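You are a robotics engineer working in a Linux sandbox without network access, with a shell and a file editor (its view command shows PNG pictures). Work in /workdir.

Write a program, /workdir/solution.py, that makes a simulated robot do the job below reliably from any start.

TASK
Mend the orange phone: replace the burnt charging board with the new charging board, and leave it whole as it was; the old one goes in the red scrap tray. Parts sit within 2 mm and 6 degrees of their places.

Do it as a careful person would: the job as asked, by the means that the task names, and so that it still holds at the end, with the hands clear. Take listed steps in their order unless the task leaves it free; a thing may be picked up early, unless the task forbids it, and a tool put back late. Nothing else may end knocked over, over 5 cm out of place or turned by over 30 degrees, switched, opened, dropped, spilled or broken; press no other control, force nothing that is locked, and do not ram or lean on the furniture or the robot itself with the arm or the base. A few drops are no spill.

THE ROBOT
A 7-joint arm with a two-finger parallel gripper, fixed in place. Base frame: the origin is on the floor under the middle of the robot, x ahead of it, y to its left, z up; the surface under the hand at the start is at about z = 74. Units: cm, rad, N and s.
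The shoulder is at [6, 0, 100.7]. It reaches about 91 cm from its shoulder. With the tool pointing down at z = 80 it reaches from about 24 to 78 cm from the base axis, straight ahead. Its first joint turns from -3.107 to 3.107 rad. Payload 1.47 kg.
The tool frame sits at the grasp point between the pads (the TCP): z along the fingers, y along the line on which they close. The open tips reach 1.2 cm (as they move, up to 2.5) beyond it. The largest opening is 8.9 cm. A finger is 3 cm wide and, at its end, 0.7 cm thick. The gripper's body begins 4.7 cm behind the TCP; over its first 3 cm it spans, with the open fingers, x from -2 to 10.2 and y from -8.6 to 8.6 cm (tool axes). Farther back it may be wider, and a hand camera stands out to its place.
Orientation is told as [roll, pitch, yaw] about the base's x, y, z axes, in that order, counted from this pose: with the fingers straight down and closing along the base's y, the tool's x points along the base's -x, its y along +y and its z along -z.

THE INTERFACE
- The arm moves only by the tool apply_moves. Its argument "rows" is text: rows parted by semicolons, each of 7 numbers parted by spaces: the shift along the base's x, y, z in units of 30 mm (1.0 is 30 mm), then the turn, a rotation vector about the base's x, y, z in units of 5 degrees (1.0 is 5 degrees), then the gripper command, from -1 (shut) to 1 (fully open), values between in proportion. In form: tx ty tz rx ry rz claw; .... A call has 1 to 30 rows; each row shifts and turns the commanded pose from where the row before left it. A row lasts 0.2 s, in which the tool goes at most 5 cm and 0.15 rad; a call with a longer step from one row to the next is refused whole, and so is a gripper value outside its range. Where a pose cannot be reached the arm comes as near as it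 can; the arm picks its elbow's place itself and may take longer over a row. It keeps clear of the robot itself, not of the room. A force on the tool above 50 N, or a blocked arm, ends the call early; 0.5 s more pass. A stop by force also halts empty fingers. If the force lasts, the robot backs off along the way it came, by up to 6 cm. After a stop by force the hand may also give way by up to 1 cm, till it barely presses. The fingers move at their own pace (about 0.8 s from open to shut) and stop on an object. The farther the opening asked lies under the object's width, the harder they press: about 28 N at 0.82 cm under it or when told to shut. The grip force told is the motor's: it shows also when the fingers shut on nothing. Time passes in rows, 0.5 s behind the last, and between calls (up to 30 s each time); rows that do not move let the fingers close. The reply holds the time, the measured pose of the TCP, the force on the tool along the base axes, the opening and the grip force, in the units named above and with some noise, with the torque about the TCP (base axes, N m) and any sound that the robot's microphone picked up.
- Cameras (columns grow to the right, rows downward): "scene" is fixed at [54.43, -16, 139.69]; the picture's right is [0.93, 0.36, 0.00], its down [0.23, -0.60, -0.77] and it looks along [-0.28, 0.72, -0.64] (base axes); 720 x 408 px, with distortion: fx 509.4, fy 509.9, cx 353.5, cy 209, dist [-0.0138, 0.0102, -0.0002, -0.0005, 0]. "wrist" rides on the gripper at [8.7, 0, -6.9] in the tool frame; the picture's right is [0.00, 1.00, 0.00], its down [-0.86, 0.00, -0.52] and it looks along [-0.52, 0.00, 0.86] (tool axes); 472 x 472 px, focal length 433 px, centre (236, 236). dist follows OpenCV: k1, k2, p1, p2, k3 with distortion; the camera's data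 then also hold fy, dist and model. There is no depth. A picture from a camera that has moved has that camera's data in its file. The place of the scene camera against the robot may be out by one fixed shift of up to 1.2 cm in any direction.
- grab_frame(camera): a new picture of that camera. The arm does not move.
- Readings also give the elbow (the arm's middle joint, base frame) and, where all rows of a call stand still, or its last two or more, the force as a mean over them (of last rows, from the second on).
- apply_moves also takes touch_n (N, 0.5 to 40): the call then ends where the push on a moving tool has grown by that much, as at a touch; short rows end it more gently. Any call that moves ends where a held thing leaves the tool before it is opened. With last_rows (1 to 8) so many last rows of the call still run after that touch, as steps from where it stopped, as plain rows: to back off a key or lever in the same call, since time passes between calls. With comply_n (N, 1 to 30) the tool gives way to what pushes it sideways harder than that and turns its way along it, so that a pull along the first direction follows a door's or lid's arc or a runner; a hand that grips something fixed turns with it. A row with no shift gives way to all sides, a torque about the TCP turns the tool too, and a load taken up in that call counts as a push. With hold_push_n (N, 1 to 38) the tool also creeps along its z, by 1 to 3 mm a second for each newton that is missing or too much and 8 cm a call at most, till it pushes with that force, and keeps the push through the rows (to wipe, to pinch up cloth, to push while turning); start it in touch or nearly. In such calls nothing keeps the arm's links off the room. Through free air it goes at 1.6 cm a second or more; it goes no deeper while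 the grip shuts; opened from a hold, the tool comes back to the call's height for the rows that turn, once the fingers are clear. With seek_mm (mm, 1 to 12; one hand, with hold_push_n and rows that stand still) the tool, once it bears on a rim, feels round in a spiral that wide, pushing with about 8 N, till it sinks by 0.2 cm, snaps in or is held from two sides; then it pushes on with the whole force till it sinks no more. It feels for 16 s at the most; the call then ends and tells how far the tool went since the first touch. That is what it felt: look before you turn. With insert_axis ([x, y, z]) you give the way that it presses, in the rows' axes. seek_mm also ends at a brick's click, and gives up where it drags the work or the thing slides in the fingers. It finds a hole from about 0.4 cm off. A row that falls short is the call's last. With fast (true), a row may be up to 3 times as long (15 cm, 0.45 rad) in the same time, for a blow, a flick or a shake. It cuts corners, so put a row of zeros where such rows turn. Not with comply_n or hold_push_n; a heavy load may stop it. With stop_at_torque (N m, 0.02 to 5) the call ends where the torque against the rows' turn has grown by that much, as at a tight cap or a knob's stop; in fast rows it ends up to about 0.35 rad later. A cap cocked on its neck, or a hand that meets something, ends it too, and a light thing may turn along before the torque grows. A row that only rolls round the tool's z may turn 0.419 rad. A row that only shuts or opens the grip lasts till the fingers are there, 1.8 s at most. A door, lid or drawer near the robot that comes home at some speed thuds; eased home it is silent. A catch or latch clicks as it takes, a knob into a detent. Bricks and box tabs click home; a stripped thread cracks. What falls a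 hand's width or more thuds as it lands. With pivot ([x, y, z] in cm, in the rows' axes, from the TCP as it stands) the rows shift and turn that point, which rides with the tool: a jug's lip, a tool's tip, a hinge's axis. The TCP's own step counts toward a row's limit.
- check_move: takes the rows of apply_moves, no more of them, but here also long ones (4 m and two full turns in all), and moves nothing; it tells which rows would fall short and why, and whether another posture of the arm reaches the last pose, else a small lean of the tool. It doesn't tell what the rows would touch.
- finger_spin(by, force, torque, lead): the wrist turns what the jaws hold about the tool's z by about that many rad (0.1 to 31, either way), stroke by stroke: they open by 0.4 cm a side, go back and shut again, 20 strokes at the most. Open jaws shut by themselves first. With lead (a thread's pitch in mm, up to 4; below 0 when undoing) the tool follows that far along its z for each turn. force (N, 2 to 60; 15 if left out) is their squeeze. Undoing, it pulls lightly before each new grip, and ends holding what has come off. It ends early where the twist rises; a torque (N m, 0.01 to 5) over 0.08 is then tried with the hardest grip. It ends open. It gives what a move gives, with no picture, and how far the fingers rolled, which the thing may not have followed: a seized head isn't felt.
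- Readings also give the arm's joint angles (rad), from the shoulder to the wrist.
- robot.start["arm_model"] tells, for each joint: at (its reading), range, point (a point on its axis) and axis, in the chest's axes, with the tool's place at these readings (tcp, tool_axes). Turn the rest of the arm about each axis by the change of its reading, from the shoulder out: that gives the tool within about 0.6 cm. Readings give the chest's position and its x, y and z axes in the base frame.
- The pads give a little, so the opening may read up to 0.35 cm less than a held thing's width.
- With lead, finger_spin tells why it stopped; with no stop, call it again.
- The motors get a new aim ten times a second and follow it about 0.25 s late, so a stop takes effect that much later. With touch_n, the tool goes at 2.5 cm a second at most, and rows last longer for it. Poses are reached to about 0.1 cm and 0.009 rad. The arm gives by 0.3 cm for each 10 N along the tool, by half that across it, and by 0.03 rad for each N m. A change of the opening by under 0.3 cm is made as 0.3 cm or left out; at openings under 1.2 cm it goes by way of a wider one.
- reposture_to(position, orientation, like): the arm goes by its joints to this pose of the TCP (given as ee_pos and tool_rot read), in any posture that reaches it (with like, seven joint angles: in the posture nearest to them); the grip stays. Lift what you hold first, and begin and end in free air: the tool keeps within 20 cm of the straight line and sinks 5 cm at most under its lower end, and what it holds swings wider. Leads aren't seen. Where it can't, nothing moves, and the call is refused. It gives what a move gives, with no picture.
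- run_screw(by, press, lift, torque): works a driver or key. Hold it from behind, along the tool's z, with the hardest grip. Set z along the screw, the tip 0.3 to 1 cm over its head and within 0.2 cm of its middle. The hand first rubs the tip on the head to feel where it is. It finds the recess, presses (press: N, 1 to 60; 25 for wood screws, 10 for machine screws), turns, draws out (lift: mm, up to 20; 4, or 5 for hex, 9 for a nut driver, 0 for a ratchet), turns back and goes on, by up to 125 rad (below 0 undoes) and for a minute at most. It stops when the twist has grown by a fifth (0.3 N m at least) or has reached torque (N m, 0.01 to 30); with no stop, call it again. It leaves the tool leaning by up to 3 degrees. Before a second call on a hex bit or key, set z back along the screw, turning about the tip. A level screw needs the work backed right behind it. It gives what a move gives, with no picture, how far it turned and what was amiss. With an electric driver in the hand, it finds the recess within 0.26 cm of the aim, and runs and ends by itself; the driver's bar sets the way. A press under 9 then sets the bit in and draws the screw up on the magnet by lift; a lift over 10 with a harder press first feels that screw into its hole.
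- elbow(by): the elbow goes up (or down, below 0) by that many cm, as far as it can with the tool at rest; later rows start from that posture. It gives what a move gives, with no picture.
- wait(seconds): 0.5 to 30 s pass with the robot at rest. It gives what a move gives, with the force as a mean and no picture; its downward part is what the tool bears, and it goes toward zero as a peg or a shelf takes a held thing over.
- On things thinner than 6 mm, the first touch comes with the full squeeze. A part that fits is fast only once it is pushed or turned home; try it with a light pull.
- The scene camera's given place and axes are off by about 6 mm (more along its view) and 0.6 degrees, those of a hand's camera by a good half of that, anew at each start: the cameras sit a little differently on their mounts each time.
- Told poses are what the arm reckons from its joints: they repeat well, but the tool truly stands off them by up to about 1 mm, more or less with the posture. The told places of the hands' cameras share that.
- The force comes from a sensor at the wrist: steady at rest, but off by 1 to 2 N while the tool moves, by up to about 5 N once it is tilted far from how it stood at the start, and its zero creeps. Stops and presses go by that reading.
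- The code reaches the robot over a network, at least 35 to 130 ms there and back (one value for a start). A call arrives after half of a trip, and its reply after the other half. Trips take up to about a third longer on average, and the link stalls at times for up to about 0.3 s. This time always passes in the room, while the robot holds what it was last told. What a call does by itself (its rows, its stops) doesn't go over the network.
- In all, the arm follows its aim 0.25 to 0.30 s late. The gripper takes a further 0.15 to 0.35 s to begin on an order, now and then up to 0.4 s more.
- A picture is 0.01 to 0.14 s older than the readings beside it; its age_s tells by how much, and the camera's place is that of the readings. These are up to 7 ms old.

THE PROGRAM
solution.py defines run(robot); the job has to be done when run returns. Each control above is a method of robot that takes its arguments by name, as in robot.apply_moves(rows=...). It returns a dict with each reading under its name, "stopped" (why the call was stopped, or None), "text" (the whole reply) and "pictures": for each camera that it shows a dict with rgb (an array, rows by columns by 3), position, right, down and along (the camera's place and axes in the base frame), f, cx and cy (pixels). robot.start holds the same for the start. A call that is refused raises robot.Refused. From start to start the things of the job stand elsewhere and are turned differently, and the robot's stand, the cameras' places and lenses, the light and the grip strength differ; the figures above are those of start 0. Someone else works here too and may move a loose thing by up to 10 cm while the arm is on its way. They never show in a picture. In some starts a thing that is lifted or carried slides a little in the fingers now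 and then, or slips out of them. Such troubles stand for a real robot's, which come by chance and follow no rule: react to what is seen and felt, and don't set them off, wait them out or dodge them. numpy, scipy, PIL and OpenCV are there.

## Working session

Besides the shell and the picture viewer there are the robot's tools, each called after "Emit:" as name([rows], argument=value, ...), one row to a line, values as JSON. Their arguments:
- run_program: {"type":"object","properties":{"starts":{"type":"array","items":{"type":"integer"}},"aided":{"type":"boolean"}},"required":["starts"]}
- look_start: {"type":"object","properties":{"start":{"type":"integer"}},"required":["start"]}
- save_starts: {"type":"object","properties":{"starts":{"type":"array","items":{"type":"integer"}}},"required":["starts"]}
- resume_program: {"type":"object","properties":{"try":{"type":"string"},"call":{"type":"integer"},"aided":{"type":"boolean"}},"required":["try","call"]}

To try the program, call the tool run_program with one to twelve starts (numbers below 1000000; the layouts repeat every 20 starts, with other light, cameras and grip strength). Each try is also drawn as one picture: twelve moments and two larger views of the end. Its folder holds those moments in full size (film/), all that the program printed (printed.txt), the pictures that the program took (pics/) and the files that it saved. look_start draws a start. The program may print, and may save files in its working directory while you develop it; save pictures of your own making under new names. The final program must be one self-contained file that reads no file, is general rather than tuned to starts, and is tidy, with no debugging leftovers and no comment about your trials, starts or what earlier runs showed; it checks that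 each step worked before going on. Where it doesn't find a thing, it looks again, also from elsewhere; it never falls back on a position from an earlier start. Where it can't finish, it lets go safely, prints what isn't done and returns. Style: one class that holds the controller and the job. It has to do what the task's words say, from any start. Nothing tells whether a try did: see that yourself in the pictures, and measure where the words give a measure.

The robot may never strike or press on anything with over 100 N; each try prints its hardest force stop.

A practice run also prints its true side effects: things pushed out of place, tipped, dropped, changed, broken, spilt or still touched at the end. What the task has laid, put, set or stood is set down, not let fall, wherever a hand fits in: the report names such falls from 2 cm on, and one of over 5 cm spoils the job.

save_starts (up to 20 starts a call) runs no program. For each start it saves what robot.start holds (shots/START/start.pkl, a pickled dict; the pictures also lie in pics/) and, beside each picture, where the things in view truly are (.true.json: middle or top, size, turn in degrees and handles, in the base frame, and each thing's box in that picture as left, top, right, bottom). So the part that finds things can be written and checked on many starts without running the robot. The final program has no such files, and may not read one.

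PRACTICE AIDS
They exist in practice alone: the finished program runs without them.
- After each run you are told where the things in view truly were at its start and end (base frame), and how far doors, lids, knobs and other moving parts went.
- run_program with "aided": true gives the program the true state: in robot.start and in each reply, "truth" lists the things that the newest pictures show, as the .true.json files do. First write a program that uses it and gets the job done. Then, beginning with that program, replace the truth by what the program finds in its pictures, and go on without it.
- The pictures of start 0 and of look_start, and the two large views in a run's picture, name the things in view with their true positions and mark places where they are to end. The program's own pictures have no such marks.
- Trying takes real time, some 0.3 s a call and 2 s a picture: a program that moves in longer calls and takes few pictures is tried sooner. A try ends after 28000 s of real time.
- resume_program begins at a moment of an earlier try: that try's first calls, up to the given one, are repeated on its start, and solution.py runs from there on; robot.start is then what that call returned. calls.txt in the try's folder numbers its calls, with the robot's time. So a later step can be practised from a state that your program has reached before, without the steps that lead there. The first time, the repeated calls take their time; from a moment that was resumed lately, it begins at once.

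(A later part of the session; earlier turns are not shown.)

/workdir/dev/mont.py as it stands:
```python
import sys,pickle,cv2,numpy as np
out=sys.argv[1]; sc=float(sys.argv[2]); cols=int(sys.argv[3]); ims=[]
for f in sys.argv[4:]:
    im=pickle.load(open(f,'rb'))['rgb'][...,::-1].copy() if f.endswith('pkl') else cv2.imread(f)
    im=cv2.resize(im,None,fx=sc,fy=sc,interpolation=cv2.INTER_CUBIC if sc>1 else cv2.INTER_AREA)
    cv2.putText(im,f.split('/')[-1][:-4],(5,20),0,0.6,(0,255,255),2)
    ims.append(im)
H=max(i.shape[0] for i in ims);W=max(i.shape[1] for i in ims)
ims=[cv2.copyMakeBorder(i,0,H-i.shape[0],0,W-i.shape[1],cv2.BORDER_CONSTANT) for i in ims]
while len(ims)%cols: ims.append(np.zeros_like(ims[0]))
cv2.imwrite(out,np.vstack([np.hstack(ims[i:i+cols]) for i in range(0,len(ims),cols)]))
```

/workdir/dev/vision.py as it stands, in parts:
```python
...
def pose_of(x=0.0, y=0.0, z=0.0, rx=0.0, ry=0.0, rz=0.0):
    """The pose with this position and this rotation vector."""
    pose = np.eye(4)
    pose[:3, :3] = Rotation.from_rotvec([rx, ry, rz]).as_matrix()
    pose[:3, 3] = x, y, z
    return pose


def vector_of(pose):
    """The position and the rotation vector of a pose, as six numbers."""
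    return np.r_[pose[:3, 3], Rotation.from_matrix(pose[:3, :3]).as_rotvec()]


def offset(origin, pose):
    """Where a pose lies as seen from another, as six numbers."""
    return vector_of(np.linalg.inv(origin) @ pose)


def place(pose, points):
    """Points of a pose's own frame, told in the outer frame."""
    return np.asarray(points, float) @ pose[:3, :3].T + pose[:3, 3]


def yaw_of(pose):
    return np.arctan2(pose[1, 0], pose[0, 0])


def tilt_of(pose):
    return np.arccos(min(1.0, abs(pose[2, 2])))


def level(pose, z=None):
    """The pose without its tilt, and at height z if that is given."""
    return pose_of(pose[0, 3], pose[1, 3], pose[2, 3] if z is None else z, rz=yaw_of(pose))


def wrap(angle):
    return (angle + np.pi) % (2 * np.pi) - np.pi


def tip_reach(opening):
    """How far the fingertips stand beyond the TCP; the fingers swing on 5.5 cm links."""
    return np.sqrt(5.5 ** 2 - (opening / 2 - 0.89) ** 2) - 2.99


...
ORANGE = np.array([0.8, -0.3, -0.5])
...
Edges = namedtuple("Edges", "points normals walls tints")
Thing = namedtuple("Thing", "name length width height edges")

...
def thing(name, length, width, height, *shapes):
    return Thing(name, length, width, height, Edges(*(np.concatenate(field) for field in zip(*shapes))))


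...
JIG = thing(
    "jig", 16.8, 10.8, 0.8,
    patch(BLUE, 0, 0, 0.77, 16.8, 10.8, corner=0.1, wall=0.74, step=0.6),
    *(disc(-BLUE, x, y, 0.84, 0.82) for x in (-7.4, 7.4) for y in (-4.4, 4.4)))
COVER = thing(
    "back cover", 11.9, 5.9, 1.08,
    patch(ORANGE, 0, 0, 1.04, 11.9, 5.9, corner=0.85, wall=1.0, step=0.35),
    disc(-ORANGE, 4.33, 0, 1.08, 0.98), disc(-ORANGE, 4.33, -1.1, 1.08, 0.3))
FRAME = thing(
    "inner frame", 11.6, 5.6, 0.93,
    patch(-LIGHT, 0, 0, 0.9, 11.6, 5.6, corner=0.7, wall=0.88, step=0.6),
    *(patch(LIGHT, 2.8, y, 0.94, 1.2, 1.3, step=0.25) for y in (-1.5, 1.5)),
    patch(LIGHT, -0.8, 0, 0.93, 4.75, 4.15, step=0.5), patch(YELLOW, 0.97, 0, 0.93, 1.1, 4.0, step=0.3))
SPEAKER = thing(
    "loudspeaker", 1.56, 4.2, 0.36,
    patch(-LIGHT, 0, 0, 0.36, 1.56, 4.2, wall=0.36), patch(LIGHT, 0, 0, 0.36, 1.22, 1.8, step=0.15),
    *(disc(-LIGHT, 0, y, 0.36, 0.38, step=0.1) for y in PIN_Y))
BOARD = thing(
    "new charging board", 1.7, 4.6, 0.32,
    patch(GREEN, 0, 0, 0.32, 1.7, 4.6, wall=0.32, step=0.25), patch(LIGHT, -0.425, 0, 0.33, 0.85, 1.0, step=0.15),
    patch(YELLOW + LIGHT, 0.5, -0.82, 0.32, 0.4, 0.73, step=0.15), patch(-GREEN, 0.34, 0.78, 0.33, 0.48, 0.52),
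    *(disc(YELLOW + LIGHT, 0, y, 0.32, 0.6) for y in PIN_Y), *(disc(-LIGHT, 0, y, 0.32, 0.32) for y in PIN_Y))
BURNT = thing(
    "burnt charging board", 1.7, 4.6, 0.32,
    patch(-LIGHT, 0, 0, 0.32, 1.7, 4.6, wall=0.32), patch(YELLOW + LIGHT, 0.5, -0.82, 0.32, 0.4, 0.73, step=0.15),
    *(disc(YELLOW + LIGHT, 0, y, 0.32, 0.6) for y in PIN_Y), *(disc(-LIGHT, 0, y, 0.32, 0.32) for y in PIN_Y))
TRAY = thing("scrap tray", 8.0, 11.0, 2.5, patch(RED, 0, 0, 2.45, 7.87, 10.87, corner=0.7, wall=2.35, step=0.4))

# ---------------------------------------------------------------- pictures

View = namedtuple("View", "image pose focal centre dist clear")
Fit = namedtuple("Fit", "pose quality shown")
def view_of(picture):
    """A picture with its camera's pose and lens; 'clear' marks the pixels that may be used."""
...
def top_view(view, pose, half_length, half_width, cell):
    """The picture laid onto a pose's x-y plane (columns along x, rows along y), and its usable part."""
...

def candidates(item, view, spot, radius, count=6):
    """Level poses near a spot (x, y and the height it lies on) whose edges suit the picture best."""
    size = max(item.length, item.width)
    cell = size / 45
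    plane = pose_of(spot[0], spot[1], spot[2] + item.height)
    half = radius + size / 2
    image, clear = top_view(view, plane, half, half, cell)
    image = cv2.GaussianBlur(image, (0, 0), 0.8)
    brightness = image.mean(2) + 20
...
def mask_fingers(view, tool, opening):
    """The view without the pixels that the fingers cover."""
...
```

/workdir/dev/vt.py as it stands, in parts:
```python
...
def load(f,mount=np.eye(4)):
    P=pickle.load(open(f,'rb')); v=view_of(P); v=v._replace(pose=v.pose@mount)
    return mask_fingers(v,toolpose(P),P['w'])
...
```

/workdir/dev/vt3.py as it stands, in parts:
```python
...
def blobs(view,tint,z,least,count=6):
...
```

```bash
cd /workdir && python3 - <<'E'
s=open('dev/vision.py').read()
s=s.replace('''Thing = namedtuple("Thing", "name length width height edges")''','''Thing = namedtuple("Thing", "name length width height tint edges")''')
s=s.replace('''    return Thing(name, length, width, height, Edges(*(np.concatenate(field) for field in zip(*shapes))))''',
'''    edges = Edges(*(np.concatenate(field) for field in zip(*shapes)))
    return Thing(name, length, width, height, edges.tints[0], edges)''')
s=s.replace('''# ---------------------------------------------------------------- pictures
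''','''PHONE = thing("phone in its jig", 16.8, 10.8, 3.63, COVER.edges._replace(points=COVER.edges.points + (0, 0, 2.55)),
              JIG.edges)

# ---------------------------------------------------------------- pictures
''')
s=s.replace('''def candidates(''','''def blobs(view, tint, height, count=6):
    """The middles of the picture's largest patches of a tint, as points at a height."""
    share = view.image @ tint / (view.image.mean(2) + 20)
    _, _, stats, centres = cv2.connectedComponentsWithStats(((share > 0.45) * view.clear).astype(np.uint8))
    largest = 1 + np.argsort(-stats[1:, cv2.CC_STAT_AREA])[:count]
    rays = np.c_[(centres[largest] - view.centre) / view.focal, np.ones(len(largest))] @ view.pose[:3, :3].T
    return [view.pose[:3, 3] + ray * (height - view.pose[2, 3]) / ray[2] for ray in rays if ray[2] < -0.1]


def candidates(''')
open('dev/vision.py','w').write(s)
E
cat > dev/job.py <<'E'


# ---------------------------------------------------------------- the job

# Where a part sits in the jig's frame, the opening that it is approached with, and the
# height of the fingertips over its underside in the grip.
Handling = namedtuple("Handling", "seat opening bite")
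HANDLING = {
    COVER.name: Handling(pose_of(0, 0, 2.55), 7.5, 0.15),
    FRAME.name: Handling(pose_of(0, 0, 2.55), 7.0, 0.13),
    SPEAKER.name: Handling(pose_of(-4.6, 0, 2.97), 5.2, 0.03),
    BURNT.name: Handling(pose_of(-4.6, 0, 2.65), 5.4, 0.03),
    BOARD.name: Handling(pose_of(-4.6, 0, 2.65), 5.4, -0.12),
}
PIN_TOP = 3.3
REST_TOP = 1.1
TRAY_FLOOR = 0.4
CARRY_HEIGHT = 4.1
WIDE = 8.9
FLIP = np.diag([1.0, -1.0, -1.0, 1.0])
FLAT = (1, 1, 0.02, 0, 0, 0.2)
LOOSE = (1, 1, 1, 0.3, 0.3, 0.2)
MOUNT_SLACK = (0.5, 0.5, 0.5, 0.01, 0.01, 0.01)
GOOD = 0.5


def raised(pose, height):
    return pose_of(z=height) @ pose


class Trouble(Exception):
    """A step can't be finished."""


class Slipped(Exception):
    """The part is no longer in the fingers."""


class PhoneMender:
    def __init__(self, robot):
        self.robot = robot
        self.reading = robot.start
        self.aim = self.hand()
        self.opening = min(WIDE, self.reading["grip_width"])
        self.mount = np.eye(4)
        self.table = 74.0
        self.jig = None
        self.places = {}
        self.held = None
        self.grip = None

    # ------------------------------------------------------------ arm

    def hand(self):
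        pose = pose_of(*self.reading["ee_pos"])
        pose[:3, :3] = Rotation.from_euler("xyz", self.reading["tool_rot"]).as_matrix() * (-1, -1, 1)
        return pose

    def wrist_angle(self, goal):
        """The last joint's angle at a pose, not yet brought into one turn."""
        swing = wrap(np.arctan2(goal[1, 3], goal[0, 3]) - np.arctan2(self.aim[1, 3], self.aim[0, 3]))
        return self.reading["joint angles"][6] + swing - wrap(yaw_of(goal) - yaw_of(self.aim))

    def path_to(self, goal, step):
        start = self.aim
        wrist = self.wrist_angle(goal)
        turn = wrap(yaw_of(goal) - yaw_of(start)) + wrist - wrap(wrist)
        lean = offset(level(start), start)[3:], offset(level(goal), goal)[3:]
        shift = goal[:3, 3] - start[:3, 3]
        swing = abs(turn) + np.linalg.norm(lean[1] - lean[0])
        count = int(np.ceil(max(np.linalg.norm(shift) / step, swing / 0.13, 1)))
        return [pose_of(*(start[:3, 3] + share * shift), rz=yaw_of(start) + share * turn)
                @ pose_of(0, 0, 0, *(lean[0] + share * (lean[1] - lean[0])))
                for share in np.arange(1, count + 1) / count]

    def follow(self, path, touch=None):
        """Runs through poses, a row for each. Tells whether the move was stopped."""
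        for first in range(0, len(path), 30):
            poses = [self.aim] + path[first:first + 30]
            rows = []
            for before, after in zip(poses, poses[1:]):
                turn = Rotation.from_matrix(after[:3, :3] @ before[:3, :3].T).as_rotvec(degrees=True)
                row = (*(after[:3, 3] - before[:3, 3]) / 3, *turn / 5, 2 * self.opening / WIDE - 1)
                rows.append(" ".join(f"{value:.5f}" for value in row))
            self.reading = self.robot.apply_moves(rows=";".join(rows), **({"touch_n": touch} if touch else {}))
            self.aim = poses[-1]
            if self.reading["stopped"]:
                self.aim = self.nearest_on(poses)
            if self.held and self.reading["grip_width"] < self.held.width - 0.3:
                raise Slipped
            if self.reading["stopped"]:
                return True
        return False

    def nearest_on(self, poses):
        hand = self.hand()
        steps = [before @ pose_of(*share * offset(before, after))
                 for before, after in zip(poses, poses[1:]) for share in np.linspace(0, 1, 11)]
        return min(steps, key=lambda pose: np.linalg.norm(offset(pose, hand) * (1, 1, 1, 10, 10, 10)))

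    def move(self, goal, step=3.0, touch=None):
        return self.follow(self.path_to(goal, step), touch)

    def set_fingers(self, opening):
        self.opening = opening
        self.follow([self.aim])

    def travel(self, goal):
        """Goes to a pose, no lower on the way across than the phone's top allows."""
        below = -self.grip[2, 3] if self.held else tip_reach(0)
        height = self.table + CARRY_HEIGHT + below
        if np.linalg.norm(goal[:2, 3] - self.aim[:2, 3]) > 0.5 or abs(offset(self.aim, goal)[5]) > 0.1:
            corners = [raised(pose, max(0, height - pose[2, 3])) for pose in (self.aim, goal)]
        else:
            corners = []
        for corner in corners + [goal]:
            if np.abs(offset(self.aim, corner)).max() > 1e-3 and self.move(corner):
                raise Trouble("the arm was stopped on its way: " + self.reading["stopped"])

    def settle(self, goal):
        """Comes down on a pose again and again until the joints' play leaves the hand right on it."""
        self.travel(goal)
        for _ in range(8):
            miss = offset(self.hand(), goal)
            if np.linalg.norm(miss[:2]) < 0.03 and abs(miss[2]) < 0.05 and np.abs(miss[3:]).max() < 0.009:
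                break
            gain = np.where(np.abs(miss) > (0.15, 0.15, 0.15, 0.012, 0.012, 0.012), 1.0, 0.4)
            better = self.aim @ pose_of(*gain * miss)
            self.follow([raised(better, 0.3), better])
        self.aim = goal

    def lower(self, depth, touch=3.0):
        """Lowers the hand by a depth, slowly at the end. Tells whether it touched on the way."""
        goal = raised(self.aim, -depth)
        if depth > 1.3 and self.move(raised(goal, 0.9), step=0.3, touch=touch + 2):
            return True
        return self.move(goal, step=0.1, touch=touch)

    def tips_height(self):
        return self.reading["ee_pos"][2] - tip_reach(self.reading["grip_width"])

    # ------------------------------------------------------------ eyes

    def look(self):
        view = view_of(self.robot.grab_frame(camera="wrist")["pictures"]["wrist"])
        view = view._replace(pose=view.pose @ self.mount)
        return mask_fingers(view, self.hand() @ FLIP, self.reading["grip_width"])

    def look_from(self, pose):
        self.travel(pose)
        return self.look()

    def best_fit(self, item, view, spots, radius, slack=FLAT):
        fits = [fit(item, [view], guess, slack) for spot in spots for guess in candidates(item, view, spot, radius)]
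        return max(fits, key=lambda found: found.quality, default=Fit(None, 0, 0))

    def spot_phone(self, view):
        best = Fit(None, 0, 0)
        for spot in blobs(view, ORANGE, self.table + PHONE.height):
            if np.hypot(*spot[:2]) < 85:
                cover = self.best_fit(COVER, view, [spot - (0, 0, COVER.height)], 4)
                found = fit(PHONE, [view], level(cover.pose, self.table), (0.5, 0.5, 0.5, 0, 0, 0.05))
                best = max(best, found, key=lambda found: found.quality)
        return best

    def survey(self):
        found = self.spot_phone(view_of(self.robot.start["pictures"]["scene"]))
        if found.quality < GOOD:
            raise Trouble("no phone")
        jig = level(found.pose, self.table)
        self.opening = WIDE
        high = max(self.aim[2, 3], self.table + 31)
        self.travel(raised(self.aim, high - self.aim[2, 3]))
        self.travel(level(jig @ pose_of(-2), high))
        found = self.spot_phone(self.look_from(jig @ pose_of(0, 0, 22)))
        if found.quality < GOOD:
            raise Trouble("no phone")
        jig = level(found.pose, self.table)
        views = [self.look_from(jig @ pose_of(x, y, z, rz=yaw))
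                 for x, y, z, yaw in ((1, 0, 21, 0), (0, 2, 15, 1.3), (0, -2, 15, -1.3), (0, 0, 11, 0))]
        self.opening = 0
        self.travel(jig @ pose_of(z=PHONE.height + tip_reach(0) + 1.5))
        self.set_fingers(0)
        if not self.lower(2.5, touch=2):
            raise Trouble("the phone isn't where it was seen")
        self.table = self.tips_height() - PHONE.height
        self.travel(raised(self.aim, 1.5))
        self.set_fingers(WIDE)
        found, self.mount = fit(PHONE, views, level(jig, self.table), (1, 1, 0.02, 0, 0, 0.1), MOUNT_SLACK,
                                reaches=(24, 16, 10, 6, 4, 2, 2))
        if found.quality < GOOD:
            raise Trouble("the phone can't be measured")
        self.jig = level(found.pose, self.table)
        for part in (COVER, FRAME, SPEAKER, BURNT):
            self.places[part.name] = self.seat(part)
        self.places[BOARD.name] = self.jig @ pose_of(-4, -13, REST_TOP)
        self.places[TRAY.name] = self.jig @ pose_of(2, 25, 0, rz=np.pi)

    def seat(self, part):
        return self.jig @ HANDLING[part.name].seat

    def search(self, item):
        last = self.places[item.name]
        heights = {round(last[2, 3], 1), round(self.table, 1)}
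        for x, y, z in ((0, 0, 18), (-6, 8, 20), (-6, -8, 20), (3, 0, 24), (-10, 0, 14)):
            over = pose_of(last[0, 3], last[1, 3], self.table, rz=yaw_of(self.jig)) @ pose_of(x, y, z)
            view = self.look_from(over)
            middle = place(over, (-4, 0, 0))
            found = self.best_fit(item, view, [np.r_[middle[:2], height] for height in heights], 14, (1, 1, 1, 0, 0, 0.2))
            if found.quality >= GOOD:
                return found.pose
        raise Trouble(f"the {item.name} can't be found")

    def facing(self, pose):
        """The pose, or the same turned half round where the wrist or the leaflet asks for that."""
        def awkwardness(option):
            camera = offset(self.jig, option @ pose_of(10.2))
            return max(0, abs(wrap(self.wrist_angle(option))) - 2.85) * 100 + max(0, camera[0] - 12.5)
        return min((pose, pose @ pose_of(rz=np.pi)), key=awkwardness)

    def locate(self, item):
        pose = self.places[item.name]
        for attempt in range(4):
            if attempt or item is BOARD and not self.places.get("seen"):
                pose = self.search(item)
                self.places["seen"] = item is BOARD or self.places.get("seen")
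            over = raised(self.facing(level(pose)), item.height + 7.5)
            views = [self.look_from(over)]
            found = fit(item, views, pose, (1, 1, 0.5, 0, 0, 0.2))
            if found.quality < GOOD - 0.1:
                continue
            for height in (self.table, self.table + REST_TOP, self.table + TRAY_FLOOR, self.seat(item)[2, 3] if item is not TRAY else 0):
                if abs(found.pose[2, 3] - height) < 0.3:
                    found = fit(item, views, level(found.pose, height), FLAT)
                    break
            if found.quality >= GOOD:
                self.places[item.name] = found.pose
                return found.pose
        raise Trouble(f"the {item.name} can't be measured")

    def free_spot(self, part):
        """The nearest bare piece of table beside the jig with room for the part and the fingers."""
        cell, centre = 0.25, self.jig @ pose_of(-6, 10)
        view = self.look_from(self.jig @ pose_of(0, 11, 27))
        image, clear = top_view(view, centre, 14, 18, cell)
        colour = np.log(image + 10)
        change = colour - np.median(colour[clear], axis=0)
        shade = change.mean(2)
        taken = ~clear | (np.linalg.norm(change - shade[..., None], axis=2) > 0.15) | (np.abs(shade) > 0.8)
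        room = np.ones((int((HANDLING[part.name].opening + 3) / cell), int((max(part.length, 3) + 2) / cell)), np.uint8)
        rows, columns = np.nonzero(cv2.dilate(taken.astype(np.uint8), room, borderValue=1) == 0)
        spots = np.c_[columns * cell - 14 - 6, rows * cell - 18 + 10]
        spots = spots[spots[:, 0] <= -1]
        if not len(spots):
            raise Trouble(f"there is no room to lay down the {part.name}")
        seat = HANDLING[part.name].seat[:2, 3]
        return self.jig @ pose_of(*spots[np.argmin(np.linalg.norm(spots - seat, axis=1))])

    def check_grip(self):
        """Measures how the held part lies in the hand."""
        view = self.look()
        found = fit(self.held, [view], self.hand() @ self.grip, (0.3, 0.1, 0.02, 0, 0, 0.02), reaches=(12, 8, 5, 3, 2, 2))
        self.grip = np.linalg.inv(self.hand()) @ found.pose
        return found

    # ------------------------------------------------------------ handling

    def pick(self, part, pose=None):
        handling = HANDLING[part.name]
        bite = handling.bite
        reach = tip_reach(part.width)
        for _ in range(4):
            lying = self.locate(part) if pose is None else pose
            grasp = raised(self.facing(level(lying)), max(bite, self.table + 0.03 - lying[2, 3]) + reach)
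            self.opening = handling.opening
            depth = part.height - bite + 0.3
            self.settle(raised(grasp, depth))
            if pose is None:
                found = fit(part, [self.look()], lying, FLAT)
                if found.quality < 0.35 or np.linalg.norm(offset(lying, found.pose)[:2]) > 0.3:
                    self.travel(raised(self.aim, 3))
                    self.opening = WIDE
                    continue
            if self.lower(depth):
                self.move(raised(self.aim, reach - tip_reach(handling.opening) + 0.03))
            self.set_fingers(part.width - 0.9)
            width = self.reading["grip_width"]
            if abs(width - part.width) < 0.15:
                self.held = part
                self.grip = np.linalg.inv(self.hand()) @ lying
                self.check_grip()
                self.lift()
                self.check_grip()
                return
            bite += 0.08 if width > part.width else -0.08
            self.release()
        raise Trouble(f"the {part.name} can't be gripped")

    def lift(self):
        rise = self.table + CARRY_HEIGHT - (self.aim @ self.grip)[2, 3]
        self.move(raised(self.aim, max(rise, 0.5)), step=0.3)
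        for _ in range(4):
            if self.reading["contact_force"][2] > -6:
                return
            self.move(raised(self.aim, 0.25))
        raise Trouble(f"the {self.held.name} doesn't come off")

    def release(self):
        part, self.held = self.held, None
        self.set_fingers(HANDLING[part.name].opening if part else self.reading["grip_width"] + 1.0)
        self.move(raised(self.aim, max(1.0, self.table + CARRY_HEIGHT + 2.5 - self.aim[2, 3])), step=1.0)
        self.opening = WIDE

    def set_down(self, pose):
        part = self.held
        goal = pose @ np.linalg.inv(self.grip)
        height = self.table + CARRY_HEIGHT - pose[2, 3]
        self.travel(raised(goal, height))
        if not self.lower(height + 0.4):
            raise Trouble(f"nothing bears the {part.name}")
        self.places[part.name] = level(self.hand() @ self.grip, pose[2, 3])
        self.release()

    def persist(self, part, action):
        for _ in range(5):
            try:
                return action()
            except Slipped:
                self.places[part.name] = level(self.hand() @ self.grip, self.table)
                self.release()
        raise Trouble(f"the {part.name} keeps slipping")

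    def take_out(self, part):
        spot = self.free_spot(part)

        def action():
            self.pick(part)
            self.set_down(spot)
        self.persist(part, action)

    def scrap(self):
        def action():
            at_seat = np.allclose(self.places[BURNT.name], self.seat(BURNT))
            self.pick(BURNT, self.seat(BURNT) if at_seat else None)
            tray = self.locate(TRAY)
            self.set_down(raised(self.facing(tray), TRAY_FLOOR))
        self.persist(BURNT, action)

    def put_on_pins(self, part):
        seat = self.seat(part)
        hover = self.table + PIN_TOP + 0.3 - seat[2, 3]

        def action():
            self.pick(part)
            for x, y in ((0, 0), (0.12, 0), (-0.12, 0), (0, 0.12), (0, -0.12), (0.24, 0), (-0.24, 0)):
                self.travel(raised(seat @ np.linalg.inv(self.grip), hover))
                self.check_grip()
                self.settle(raised(level(seat @ pose_of(x, y) @ np.linalg.inv(self.grip)), hover))
                self.lower(hover + 0.15, touch=2)
                if (self.hand() @ self.grip)[2, 3] < self.table + PIN_TOP - 0.17:
                    break
            self.places[part.name] = seat
            self.release()
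        self.persist(part, action)
        self.locate(part)

    def clip_on(self, part):
        seat = self.seat(part)
        hover = 1.3

        def action():
            self.pick(part)
            self.travel(raised(seat @ np.linalg.inv(self.grip), hover))
            self.check_grip()
            self.settle(raised(level(seat @ np.linalg.inv(self.grip)), hover))
            self.lower(hover + 0.2, touch=5)
            for _ in range(20):
                force = np.array(self.reading["contact_force"])
                if "snap" in str(self.reading.get("heard")) or force[2] > 40:
                    break
                self.move(pose_of(*(0.015 * force[:2]), -0.15) @ self.aim)
            self.move(raised(self.aim, 0.04 * self.reading["contact_force"][2]))
            self.places[part.name] = seat
            self.release()
        self.persist(part, action)
        self.locate(part)

    def mend(self):
        self.survey()
        for part in (COVER, FRAME, SPEAKER):
            self.take_out(part)
        self.scrap()
        for part in (BOARD, SPEAKER):
            self.put_on_pins(part)
        for part in (FRAME, COVER):
            self.clip_on(part)


def run(robot):
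    PhoneMender(robot).mend()
E
cat > dev/debug.py <<'E'


# ======== practice harness
import pickle, sys, traceback
_fit = fit
def _s(p):
    v = vector_of(p); return f"[{v[0]:.2f} {v[1]:.2f} {v[2]:.2f}] yaw {np.degrees(yaw_of(p)):.1f} tilt {np.degrees(tilt_of(p)):.1f}"
def _who(k=2):
    f = sys._getframe(k); names = []
    while f and len(names) < 4:
        if f.f_code.co_name not in ('look', 'look_from', 'follow', 'move', '<listcomp>', 'persist', 'run', 'apply_moves', 'action', 'mend', '<lambda>'): names.append(f.f_code.co_name)
        if f.f_code.co_name == 'mend': break
        f = f.f_back
    return '<'.join(names)
def fit(item, views, guess, slack, *a, **k):
    r = _fit(item, views, guess, slack, *a, **k)
    w = _who()
    if not w.startswith(('best_fit', 'spot_phone')):
        F = r if isinstance(r, Fit) else r[0]
        print(f"   fit {w} {item.name}: {_s(F.pose)} q {F.quality:.2f} shown {F.shown:.2f}", '' if F is r else vector_of(r[1]).round(4))
    return r
class _Robot:
    def __init__(s, r): s.r = r; s.start = r.start; s.Refused = r.Refused; s.n = 0; s.job = None; s.prev = {}
    def __getattr__(s, name):
        def call(**k):
            s.n += 1
            o = getattr(s.r, name)(**k)
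            if name == 'grab_frame':
                P = dict(o['pictures'][k['camera']]); j = s.job
                P.update(truth=o.get('truth'), ee_pos=j.reading['ee_pos'], tool_rot=j.reading['tool_rot'], w=j.reading['grip_width'], who=_who(), mount=j.mount, jig=j.jig,
                         held=j.held.name if j.held else None, grip=j.grip, places=dict(j.places), camera=k['camera'])
                pickle.dump(P, open(f'p{s.n:03d}.pkl', 'wb'))
                print(f"{s.n} PIC {_who()}")
                for t in o.get('truth') or []:
                    key = (t.get('centre'), t['yaw'], t.get('tilt'))
                    if s.prev.get(t['name']) != key and 'centre' in t: print('        TRUE', t['name'], *key, t.get('foot_top_z'))
                    s.prev[t['name']] = key
            else:
                w = _who()
                if o['stopped'] or o.get('heard') or not w.startswith(('settle', 'travel')):
                    print(f"{s.n} t{o['clock']:.0f} {w} {o['ee_pos']} tip {o['ee_pos'][2] - tip_reach(o['grip_width']):.2f} F {o['contact_force']} w {o['grip_width']} ff {o['finger_force']} q7 {o['joint angles'][6]:.1f}",
                          o.get('heard') or '', ('TOUCH' if 'changed by as much' in o['stopped'] else o['stopped']) if o['stopped'] else '')
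            return o
        return call
class _Job(PhoneMender):
    def best_fit(self, item, *a, **k):
        F = super().best_fit(item, *a, **k)
        if F.pose is not None and not _who().startswith('spot_phone'): print(f"   best {item.name}: {_s(F.pose)} q {F.quality:.2f} shown {F.shown:.2f}")
        return F
def run(robot):
    r = _Robot(robot); r.job = _Job(r)
    try: r.job.mend()
    except Exception: traceback.print_exc(file=sys.stdout)
    print('END table', r.job.table, 'calls', r.n)
E
cat > dev/build.sh <<'E'
#!/bin/sh
cd /workdir
if [ "$1" = dbg ]; then cat dev/vision.py dev/job.py dev/debug.py > solution.py; else cat dev/vision.py dev/job.py > solution.py; fi
python3 -c "import ast;ast.parse(open('solution.py').read())" && wc -l solution.py
E
chmod +x dev/build.sh; dev/build.sh dbg; python3 -c "
import pickle; s=pickle.load(open('shots/0/start.pkl','rb')); print(s.keys())"
```

```text
764 solution.py
dict_keys(['stopped', 'text', 'clock', 'ee_pos', 'tool_rot', 'contact_force', 'moment', 'grip_width', 'finger_force', 'joint angles', 'elbow', 'chest position', 'chest axes', 'pictures', 'arm_model'])
```

Emit:
run_program(starts=[7], aided=true)

```text
start 7: the program ran to its end; ended at 144 s after 107 calls; force stops 0; side effects: none; picture: runs/012_start7/film.png
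truly, at the start (base frame, cm): new charging board middle [43.4, 1.2, 75.3], turned 39.0 degrees; inner frame middle [47.0, 14.0, 77.0], turned -90.0 degrees; orange back cover middle [47.0, 14.0, 77.1], turned -90.0 degrees; mend scrap top [51.5, 41.0, 74.4], turned -87.0 degrees; ribbed parts rest middle [47.2, -3.5, 74.5], turned -51.0 degrees; phone leaflet middle [70.5, 11.9, 87.3], turned -94.0 degrees; red scrap tray middle [51.5, 41.0, 75.2], turned -87.0 degrees
truly, at the end (base frame, cm): new charging board middle [43.4, 1.2, 75.3], turned 39.0 degrees; loudspeaker middle [35.8, 14.0, 74.5], turned -91.0 degrees; white battery middle [39.7, 33.3, 74.6], turned -90.0 degrees; inner frame middle [40.5, 33.3, 74.5], turned -90.0 degrees; orange back cover middle [46.0, 24.9, 74.5], turned -90.0 degrees; burnt charging board middle [35.8, 14.0, 74.2], turned -91.0 degrees; mend scrap top [51.5, 41.0, 74.4], turned -87.0 degrees; ribbed parts rest middle [47.2, -3.5, 74.5], turned -51.0 degrees; phone leaflet middle [70.5, 11.9, 87.3], turned -94.0 degrees; red scrap tray middle [51.5, 41.0, 75.2], turned -87.0 degrees
 ff 0.1 q7 0.5  
83 t111 lower<pick<scrap [42.38, 13.92, 78.9] tip 76.72 F [-0.4, -0.1, 0.3] w 5.51 ff 0.0 q7 0.3  
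84 t113 set_fingers<pick<scrap [42.41, 13.89, 79.06] tip 76.64 F [-0.4, -1.6, 3.8] w 3.75 ff 1.2 q7 0.3  
85 t114 set_fingers<release<pick<scrap [42.42, 13.9, 79.06] tip 76.75 F [-0.2, -0.1, -0.3] w 4.72 ff 0.1 q7 0.3  
86 t115 release<pick<scrap [42.39, 13.89, 80.53] tip 78.22 F [0.0, 0.1, -0.3] w 4.72 ff 0.1 q7 0.4  
93 t124 lower<pick<scrap [42.4, 13.95, 78.87] tip 76.67 F [-0.5, 0.1, 0.0] w 5.4 ff 0.0 q7 0.3  
94 t125 set_fingers<pick<scrap [42.45, 13.9, 79.05] tip 76.63 F [-0.9, -1.7, 4.2] w 3.75 ff 0.8 q7 0.3  
95 t127 set_fingers<release<pick<scrap [42.46, 13.91, 79.06] tip 76.75 F [-0.1, -0.2, -0.3] w 4.72 ff 0.0 q7 0.3  
96 t128 release<pick<scrap [42.36, 13.9, 80.57] tip 78.26 F [-0.5, -0.2, 0.1] w 4.72 ff 0.1 q7 0.4  
99 t132 lower<pick<scrap [42.36, 13.98, 78.85] tip 76.65 F [-0.6, -0.1, -0.1] w 5.4 ff 0.1 q7 0.3  
100 t134 set_fingers<pick<scrap [42.45, 14.02, 79.1] tip 76.68 F [-1.1, 0.2, 4.9] w 3.73 ff 0.1 q7 0.3  
101 t135 set_fingers<release<pick<scrap [42.46, 14.02, 79.1] tip 76.79 F [-0.3, 0.1, 0.2] w 4.72 ff 0.0 q7 0.3  
102 t136 release<pick<scrap [42.32, 13.92, 80.57] tip 78.26 F [-0.3, 0.3, 0.0] w 4.72 ff 0.1 q7 0.4  
104 t140 lower<pick<scrap [42.39, 13.93, 78.76] tip 76.56 F [0.2, -0.1, 0.2] w 5.4 ff 0.1 q7 0.3  
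105 t142 set_fingers<pick<scrap [42.47, 13.9, 79.07] tip 76.65 F [0.1, 0.4, 0.3] w 3.73 ff 0.0 q7 0.3  stopped in row 1: the held thing left the tool; the commanded pose is now the measured one
106 t143 set_fingers<release<pick<scrap [42.47, 13.9, 79.07] tip 76.76 F [-0.2, 0.1, 0.0] w 4.72 ff 0.1 q7 0.3  
107 t144 release<pick<scrap [42.42, 13.9, 80.92] tip 78.61 F [-0.3, -0.1, 0.1] w 4.72 ff 0.0 q7 0.4  
Traceback (most recent call last):
  File "solution.py", line 762, in run
    try: r.job.mend()
         ~~~~~~~~~~^^
  File "solution.py", line 702, in mend
    self.scrap()
    ~~~~~~~~~~^^
  File "solution.py", line 657, in scrap
    self.persist(BURNT, action)
    ~~~~~~~~~~~~^^^^^^^^^^^^^^^
  File "solution.py", line 637, in persist
    return action()
  File "solution.py", line 654, in action
    self.pick(BURNT, self.seat(BURNT) if at_seat else None)
    ~~~~~~~~~^^^^^^^^^^^^^^^^^^^^^^^^^^^^^^^^^^^^^^^^^^^^^^
  File "solution.py", line 607, in pick
    raise Trouble(f"the {part.name} can't be gripped")
<run_path>.Trouble: the burnt charging board can't be gripped
END table 73.98248675727088 calls 107
```

```bash
cd /workdir && cut -c1-190 runs/012_start7/printed.txt | head -150
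```

```text
4 PIC survey
        TRUE new charging board [43.4, 1.2, 75.3] 39.0 0 [75.1, 75.4]
        TRUE inner frame [47.0, 14.0, 77.0] -90.0 0 [76.6, 77.5]
        TRUE orange back cover [47.0, 14.0, 77.1] -90.0 0 [76.6, 77.6]
        TRUE phone leaflet [70.5, 11.9, 87.3] -94.0 0 [74.0, 100.5]
        TRUE ribbed parts rest [47.2, -3.5, 74.5] -51.0 0 [74.0, 75.1]
        TRUE red scrap tray [51.5, 41.0, 75.2] -87.0 0 [74.0, 76.5]
6 PIC survey
8 PIC survey
10 PIC survey
12 PIC survey
14 t23 set_fingers<survey [46.62, 14.02, 81.63] tip 79.19 F [0.2, 0.1, 0.0] w 0.0 ff 22.8 q7 0.3  
15 t25 lower<survey [46.63, 14.07, 80.05] tip 77.61 F [0.4, 0.1, 0.0] w 0.0 ff 22.4 q7 0.3  TOUCH
17 t28 set_fingers<survey [46.54, 14.04, 81.57] tip 80.36 F [0.1, 0.0, -0.2] w 8.88 ff 0.1 q7 0.3  
   fit survey phone in its jig: [46.98 13.94 73.98] yaw 0.2 tilt 0.0 q 0.81 shown 0.96 [ 0.1592 -0.4844 -0.1016 -0.0061 -0.0012  0.0056]
19 PIC free_spot<take_out
21 PIC locate<pick<take_out
   fit locate<pick<take_out back cover: [46.96 13.94 76.42] yaw 0.1 tilt 0.0 q 0.97 shown 1.00 
   fit locate<pick<take_out back cover: [46.98 13.94 76.52] yaw 0.1 tilt 0.0 q 0.85 shown 1.00 
26 PIC pick<take_out
   fit pick<take_out back cover: [46.98 13.94 76.49] yaw 0.1 tilt 0.0 q 0.79 shown 1.00 
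27 t40 lower<pick<take_out [47.0, 13.91, 78.8] tip 77.09 F [0.2, -0.1, -0.3] w 7.48 ff 0.1 q7 0.3  
28 t42 set_fingers<pick<take_out [47.01, 13.96, 78.83] tip 76.73 F [0.3, 1.3, 0.4] w 5.97 ff 24.8 q7 0.3  
29 PIC check_grip<pick<take_out
   fit check_grip<pick<take_out back cover: [47.00 13.93 76.51] yaw 0.2 tilt 0.0 q 0.55 shown 0.63 
30 t43 lift<pick<take_out [46.95, 13.94, 80.44] tip 78.34 F [0.3, 0.1, -0.7] w 5.97 ff 24.3 q7 0.3 pop 
31 PIC check_grip<pick<take_out
        TRUE orange back cover [46.9, 14.0, 78.7] -90.0 0 [78.2, 79.3]
   fit check_grip<pick<take_out back cover: [46.93 13.93 78.11] yaw 0.1 tilt 0.1 q 0.68 shown 0.64 
34 t50 lower<set_down<take_out [46.0, 24.86, 76.85] tip 74.75 F [0.0, 0.2, -0.5] w 5.97 ff 24.3 q7 0.5  
35 t53 lower<set_down<take_out [45.99, 24.91, 76.28] tip 74.18 F [0.4, 0.3, 0.0] w 5.97 ff 24.8 q7 0.5  TOUCH
36 t54 set_fingers<release<set_down<take_out [45.99, 24.91, 76.28] tip 74.57 F [0.4, 0.2, 0.0] w 7.48 ff 0.0 q7 0.5  
37 t56 release<set_down<take_out [45.97, 24.88, 80.56] tip 78.85 F [0.2, 0.0, 0.1] w 7.48 ff 0.1 q7 0.5  
39 PIC free_spot<take_out
        TRUE white battery [46.2, 14.0, 77.2] -90.0 0 [76.9, 77.5]
        TRUE orange back cover [46.0, 24.9, 74.5] -90.0 0 [74.0, 75.1]
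41 PIC locate<pick<take_out
   fit locate<pick<take_out inner frame: [46.94 13.93 76.43] yaw 0.2 tilt 0.0 q 0.83 shown 1.00 
   fit locate<pick<take_out inner frame: [47.00 13.93 76.53] yaw 0.2 tilt 0.0 q 0.80 shown 1.00 
49 PIC pick<take_out
   fit pick<take_out inner frame: [46.99 13.95 76.52] yaw 0.3 tilt 0.0 q 0.73 shown 1.00 
50 t70 lower<pick<take_out [47.02, 13.91, 78.8] tip 76.94 F [0.2, 0.1, 0.1] w 6.97 ff 0.0 q7 0.3  
51 t72 set_fingers<pick<take_out [47.03, 13.96, 78.84] tip 76.67 F [-0.2, 1.6, 0.5] w 5.59 ff 24.3 q7 0.3  
52 PIC check_grip<pick<take_out
   fit check_grip<pick<take_out inner frame: [47.01 13.93 76.52] yaw 0.3 tilt 0.0 q 0.74 shown 0.85 
53 t74 lift<pick<take_out [46.97, 13.93, 80.37] tip 78.20 F [0.1, 0.0, -0.5] w 5.59 ff 24.0 q7 0.3 pop 
54 PIC check_grip<pick<take_out
        TRUE white battery [46.1, 13.9, 78.7] -90.0 0 [78.4, 79.0]
        TRUE inner frame [46.9, 13.9, 78.6] -90.0 0 [78.1, 79.0]
   fit check_grip<pick<take_out inner frame: [46.89 13.88 78.05] yaw 0.2 tilt 0.1 q 0.78 shown 0.84 
57 t80 lower<set_down<take_out [40.52, 33.23, 76.84] tip 74.67 F [0.0, 0.4, -0.6] w 5.59 ff 24.5 q7 0.7  
58 t82 lower<set_down<take_out [40.53, 33.25, 76.29] tip 74.12 F [-0.1, 0.1, 0.1] w 5.59 ff 24.3 q7 0.7  TOUCH
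59 t83 set_fingers<release<set_down<take_out [40.54, 33.25, 76.29] tip 74.45 F [0.0, 0.0, 0.2] w 7.05 ff 0.1 q7 0.7  
60 t84 release<set_down<take_out [40.5, 33.19, 80.58] tip 78.74 F [0.0, 0.1, -0.1] w 7.05 ff 0.1 q7 0.7  
62 PIC free_spot<take_out
        TRUE loudspeaker [42.4, 14.0, 77.2] -90.0 0 [77.0, 77.3]
        TRUE white battery [39.7, 33.3, 74.6] -90.0 0 [74.3, 74.9]
        TRUE inner frame [40.5, 33.3, 74.5] -90.0 0 [74.0, 74.9]
        TRUE burnt charging board [42.4, 14.0, 76.8] -90.0 0 [76.6, 77.0]
64 PIC locate<pick<take_out
   fit locate<pick<take_out loudspeaker: [42.36 13.95 76.95] yaw 0.2 tilt 0.0 q 0.93 shown 1.00 
   fit locate<pick<take_out loudspeaker: [42.36 13.95 76.95] yaw 0.2 tilt 0.0 q 0.93 shown 1.00 
68 PIC pick<take_out
   fit pick<take_out loudspeaker: [42.41 13.95 76.95] yaw 0.5 tilt 0.0 q 0.87 shown 1.00 
69 t94 lower<pick<take_out [42.33, 13.97, 79.37] tip 77.13 F [-0.2, 0.2, -0.2] w 5.21 ff 0.1 q7 0.3  
70 t95 set_fingers<pick<take_out [42.33, 13.96, 79.38] tip 77.01 F [-0.2, 0.0, 0.0] w 4.21 ff 22.8 q7 0.3  
71 PIC check_grip<pick<take_out
   fit check_grip<pick<take_out loudspeaker: [42.41 13.94 76.95] yaw 0.4 tilt 0.0 q 0.89 shown 0.84 
72 t97 lift<pick<take_out [42.41, 13.98, 80.52] tip 78.15 F [-0.1, -0.2, 0.1] w 4.21 ff 23.1 q7 0.3  
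73 PIC check_grip<pick<take_out
        TRUE loudspeaker [42.5, 14.0, 78.3] -90.0 0 [78.1, 78.5]
        TRUE burnt charging board [42.5, 14.0, 78.0] -90.0 0 [77.8, 78.1]
   fit check_grip<pick<take_out loudspeaker: [42.45 13.93 78.09] yaw 0.5 tilt 0.0 q 0.91 shown 0.84 
75 t101 lower<set_down<take_out [35.68, 13.97, 76.94] tip 74.57 F [-0.2, -0.2, 0.2] w 4.21 ff 22.6 q7 0.5  
76 t103 lower<set_down<take_out [35.67, 13.96, 76.72] tip 74.35 F [-0.7, -0.3, 0.7] w 4.21 ff 23.0 q7 0.4  TOUCH
77 t104 set_fingers<release<set_down<take_out [35.67, 13.96, 76.72] tip 74.48 F [-0.4, -0.4, -0.1] w 5.21 ff 0.0 q7 0.4  
78 t106 release<set_down<take_out [35.61, 13.97, 80.56] tip 78.32 F [-0.1, 0.1, 0.0] w 5.21 ff 0.1 q7 0.5  
83 t111 lower<pick<scrap [42.38, 13.92, 78.9] tip 76.72 F [-0.4, -0.1, 0.3] w 5.51 ff 0.0 q7 0.3  
84 t113 set_fingers<pick<scrap [42.41, 13.89, 79.06] tip 76.64 F [-0.4, -1.6, 3.8] w 3.75 ff 1.2 q7 0.3  
85 t114 set_fingers<release<pick<scrap [42.42, 13.9, 79.06] tip 76.75 F [-0.2, -0.1, -0.3] w 4.72 ff 0.1 q7 0.3  
86 t115 release<pick<scrap [42.39, 13.89, 80.53] tip 78.22 F [0.0, 0.1, -0.3] w 4.72 ff 0.1 q7 0.4  
93 t124 lower<pick<scrap [42.4, 13.95, 78.87] tip 76.67 F [-0.5, 0.1, 0.0] w 5.4 ff 0.0 q7 0.3  
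94 t125 set_fingers<pick<scrap [42.45, 13.9, 79.05] tip 76.63 F [-0.9, -1.7, 4.2] w 3.75 ff 0.8 q7 0.3  
95 t127 set_fingers<release<pick<scrap [42.46, 13.91, 79.06] tip 76.75 F [-0.1, -0.2, -0.3] w 4.72 ff 0.0 q7 0.3  
96 t128 release<pick<scrap [42.36, 13.9, 80.57] tip 78.26 F [-0.5, -0.2, 0.1] w 4.72 ff 0.1 q7 0.4  
99 t132 lower<pick<scrap [42.36, 13.98, 78.85] tip 76.65 F [-0.6, -0.1, -0.1] w 5.4 ff 0.1 q7 0.3  
100 t134 set_fingers<pick<scrap [42.45, 14.02, 79.1] tip 76.68 F [-1.1, 0.2, 4.9] w 3.73 ff 0.1 q7 0.3  
101 t135 set_fingers<release<pick<scrap [42.46, 14.02, 79.1] tip 76.79 F [-0.3, 0.1, 0.2] w 4.72 ff 0.0 q7 0.3  
102 t136 release<pick<scrap [42.32, 13.92, 80.57] tip 78.26 F [-0.3, 0.3, 0.0] w 4.72 ff 0.1 q7 0.4  
104 t140 lower<pick<scrap [42.39, 13.93, 78.76] tip 76.56 F [0.2, -0.1, 0.2] w 5.4 ff 0.1 q7 0.3  
105 t142 set_fingers<pick<scrap [42.47, 13.9, 79.07] tip 76.65 F [0.1, 0.4, 0.3] w 3.73 ff 0.0 q7 0.3  stopped in row 1: the held thing left the tool; the commanded pose is now the measured 
106 t143 set_fingers<release<pick<scrap [42.47, 13.9, 79.07] tip 76.76 F [-0.2, 0.1, 0.0] w 4.72 ff 0.1 q7 0.3  
107 t144 release<pick<scrap [42.42, 13.9, 80.92] tip 78.61 F [-0.3, -0.1, 0.1] w 4.72 ff 0.0 q7 0.4  
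Traceback (most recent call last):
  File "solution.py", line 762, in run
    try: r.job.mend()
         ~~~~~~~~~~^^
  File "solution.py", line 702, in mend
    self.scrap()
    ~~~~~~~~~~^^
  File "solution.py", line 657, in scrap
    self.persist(BURNT, action)
    ~~~~~~~~~~~~^^^^^^^^^^^^^^^
  File "solution.py", line 637, in persist
    return action()
  File "solution.py", line 654, in action
    self.pick(BURNT, self.seat(BURNT) if at_seat else None)
    ~~~~~~~~~^^^^^^^^^^^^^^^^^^^^^^^^^^^^^^^^^^^^^^^^^^^^^^
  File "solution.py", line 607, in pick
    raise Trouble(f"the {part.name} can't be gripped")
<run_path>.Trouble: the burnt charging board can't be gripped
END table 73.98248675727088 calls 107
```

```bash
cd /workdir && cut -c1-200 runs/007_start7/printed.txt | tail -60; sed -n '/^def run/,$p' runs/007_start7/solution.py
```

```text
t 86.0 aim [33. 22. 83.] pos [32.9, 22.0, 82.98] tip 80.81 F [-0.1, 0.2, -0.1] M [-0.03, -0.03, 0.01] w 5.59 ff 24.2  
t 87.0 aim [33. 22. 77.] pos [32.94, 22.02, 76.89] tip 74.72 F [0.1, -0.1, -0.3] M [0.03, 0.0, -0.01] w 5.59 ff 24.3  
t 89.6 aim [33.  22.  75.8] pos [32.92, 22.03, 76.29] tip 74.12 F [-0.2, 0.3, 0.0] M [-0.04, -0.03, 0.01] w 5.59 ff 24.2 stopped in row 10: the force on the tool changed by as much  
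t 91.4 aim [33.   22.   76.29] pos [32.92, 22.03, 76.28] tip 74.44 F [0.0, 0.0, 0.1] M [0.0, -0.01, 0.01] w 7.05 ff 0.0  
t 92.4 aim [33.   22.   82.29] pos [32.9, 22.02, 82.36] tip 80.52 F [0.0, -0.1, 0.2] M [0.02, 0.01, -0.01] w 7.05 ff 0.1  
t 93.2 aim [33.09 22.   82.65] pos [33.01, 21.94, 82.66] tip 80.82 F [-0.1, 0.1, -0.2] M [-0.01, -0.02, 0.0] w 7.05 ff 0.0  
     new charging board [43.4, 1.2, 75.3] [4.6, 1.7, 0.3] 39.0 0 [75.1, 75.4] 
     white battery [32.2, 22.0, 74.6] [4.2, 4.8, 0.6] -90.0 0 [74.3, 74.9] 
     inner frame [33.0, 22.0, 74.5] [5.6, 11.6, 0.9] -90.0 0 [74.0, 74.9] 
     orange back cover [44.0, 28.0, 74.5] [5.9, 11.9, 1.1] -90.0 0 [74.0, 75.1] 
t 95.0 aim [45.09 14.   84.65] pos [45.01, 13.91, 84.67] tip 82.83 F [0.0, 0.0, 0.0] M [0.0, -0.01, -0.02] w 7.05 ff 0.0  
     new charging board [43.4, 1.2, 75.3] [4.6, 1.7, 0.3] 39.0 0 [75.1, 75.4] 
     loudspeaker [42.4, 14.0, 77.2] [4.2, 1.6, 0.4] -90.0 0 [77.0, 77.3] 
     white battery [32.2, 22.0, 74.6] [4.2, 4.8, 0.6] -90.0 0 [74.3, 74.9] 
     inner frame [33.0, 22.0, 74.5] [5.6, 11.6, 0.9] -90.0 0 [74.0, 74.9] 
     orange back cover [44.0, 28.0, 74.5] [5.9, 11.9, 1.1] -90.0 0 [74.0, 75.1] 
     burnt charging board [42.4, 14.0, 76.8] [4.6, 1.7, 0.3] -90.0 0 [76.6, 77.0] 
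t 96.1 aim [42.4 14.  81. ] pos [42.33, 14.06, 80.99] tip 79.15 F [-0.5, -0.4, 0.1] M [0.06, -0.07, 0.0] w 7.05 ff 0.0  
t 98.0 aim [42.14 14.   83.61] pos [42.07, 14.01, 83.63] tip 81.79 F [0.3, 0.4, -0.3] M [-0.07, 0.01, -0.04] w 7.05 ff 0.1  
t 101.5 aim [43.47 11.34 84.16] pos [43.38, 11.41, 84.06] tip 82.22 F [-0.2, 0.1, 0.3] M [-0.02, -0.02, -0.01] w 7.05 ff 0.0  
t 102.5 aim [43.06 13.64 82.28] pos [43.04, 13.68, 82.27] tip 80.43 F [0.2, 0.0, 0.5] M [-0.03, 0.0, 0.0] w 7.05 ff 0.0  
t 105.6 aim [42.4 14.  84. ] pos [42.22, 14.11, 83.92] tip 81.76 F [-0.1, 0.1, 0.0] M [-0.02, -0.01, -0.01] w 5.64 ff 0.1  
settled 3 t 109.5 aim [42.4 14.  80. ] pos [42.39, 14.01, 79.88] tip 77.72 F [-0.3, 0.2, 0.0] M [-0.02, -0.05, -0.01] w 5.64 ff 0.1  
t 110.3 aim [42.4  14.   79.38] pos [42.33, 14.08, 79.26] tip 77.10 F [-0.2, -0.1, 0.1] M [0.01, -0.03, 0.0] w 5.64 ff 0.0  
t 112.3 aim [42.4  14.   79.38] pos [42.32, 14.02, 79.36] tip 76.98 F [0.5, -2.2, 2.6] M [-0.02, -0.08, -0.01] w 4.21 ff 18.3  
t 113.6 aim [42.4  14.   79.63] pos [42.29, 14.01, 79.43] tip 77.05 F [1.0, -0.7, -0.7] M [0.05, -0.05, 0.01] w 4.21 ff 18.3  
t 114.8 aim [42.4  14.   79.88] pos [42.28, 14.02, 79.75] tip 77.37 F [0.0, -0.2, -0.2] M [0.02, 0.01, -0.01] w 4.21 ff 18.3  
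t 116.0 aim [42.4  14.   80.13] pos [42.29, 14.02, 79.99] tip 77.61 F [-0.2, 0.0, 0.2] M [0.0, -0.02, -0.01] w 4.21 ff 17.7  
t 117.2 aim [42.4  14.   80.38] pos [42.26, 14.02, 80.19] tip 77.81 F [-0.1, 0.1, -0.2] M [-0.02, -0.02, 0.0] w 4.21 ff 18.3  
t 118.0 aim [42.4  14.   82.38] pos [42.26, 14.09, 82.25] tip 79.87 F [0.1, 0.2, -0.2] M [-0.03, 0.01, 0.01] w 4.21 ff 18.0  
     new charging board [43.4, 1.2, 75.3] [4.6, 1.7, 0.3] 39.0 0 [75.1, 75.4] 
     loudspeaker [42.3, 14.1, 80.0] [4.2, 1.6, 0.4] -90.0 0 [79.9, 80.2] 
     white battery [32.2, 22.0, 74.6] [4.2, 4.8, 0.6] -90.0 0 [74.3, 74.9] 
     inner frame [33.0, 22.0, 74.5] [5.6, 11.6, 0.9] -90.0 0 [74.0, 74.9] 
     orange back cover [44.0, 28.0, 74.5] [5.9, 11.9, 1.1] -90.0 0 [74.0, 75.1] 
     burnt charging board [42.4, 14.0, 76.8] [4.6, 1.7, 0.3] -90.0 0 [76.6, 77.0] 
def run(robot):
    b=B(robot,w=4.7); R=RF
    b.go([33,22,83],R); b.go([33,22,77.0]); b.go([33,22,75.8],step=0.1,touch_n=2); b.go(w=7,hold=3); b.dz(6)
    b.go(b.cam_to([33,22,75],17,R),R,w=7.0); tr(b.pic('f3'))
    b.go(b.cam_to([45,14,77],17,R),R,w=7.0); tr(b.pic('s0'))
    b.go([42.4,14,81]); b.pic('s1')
    R1=R@Ry(31)
    b.go(b.cam_to([46,14,77],17,R1),R1); (b.pic('s2'))
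    R1=Rz(100)@R0@Ry(-20)
    b.go(b.cam_to([43,14,77],17,R1),R1);b.go(b.cam_to([43,14,77],14,R1),R1); (b.pic('s3'))
    b.go([42.4,14,84],R,w=5.6)
    b.settle([42.4,14,80.0])
    b.go([42.4,14,77.05+tip(4.6)]);b.go(w=3.7,hold=4); b.pic('s4')
    for i in range(4): b.dz(0.25,step=0.1)
    b.dz(2); tr(b.pic('s5'))
```

```bash
cd /workdir && python3 dev/mont.py pics/a.png 1.5 2 runs/012_start7/p064.pkl runs/012_start7/p068.pkl runs/012_start7/p071.pkl runs/012_start7/p073.pkl
```

```text
(no output)
```

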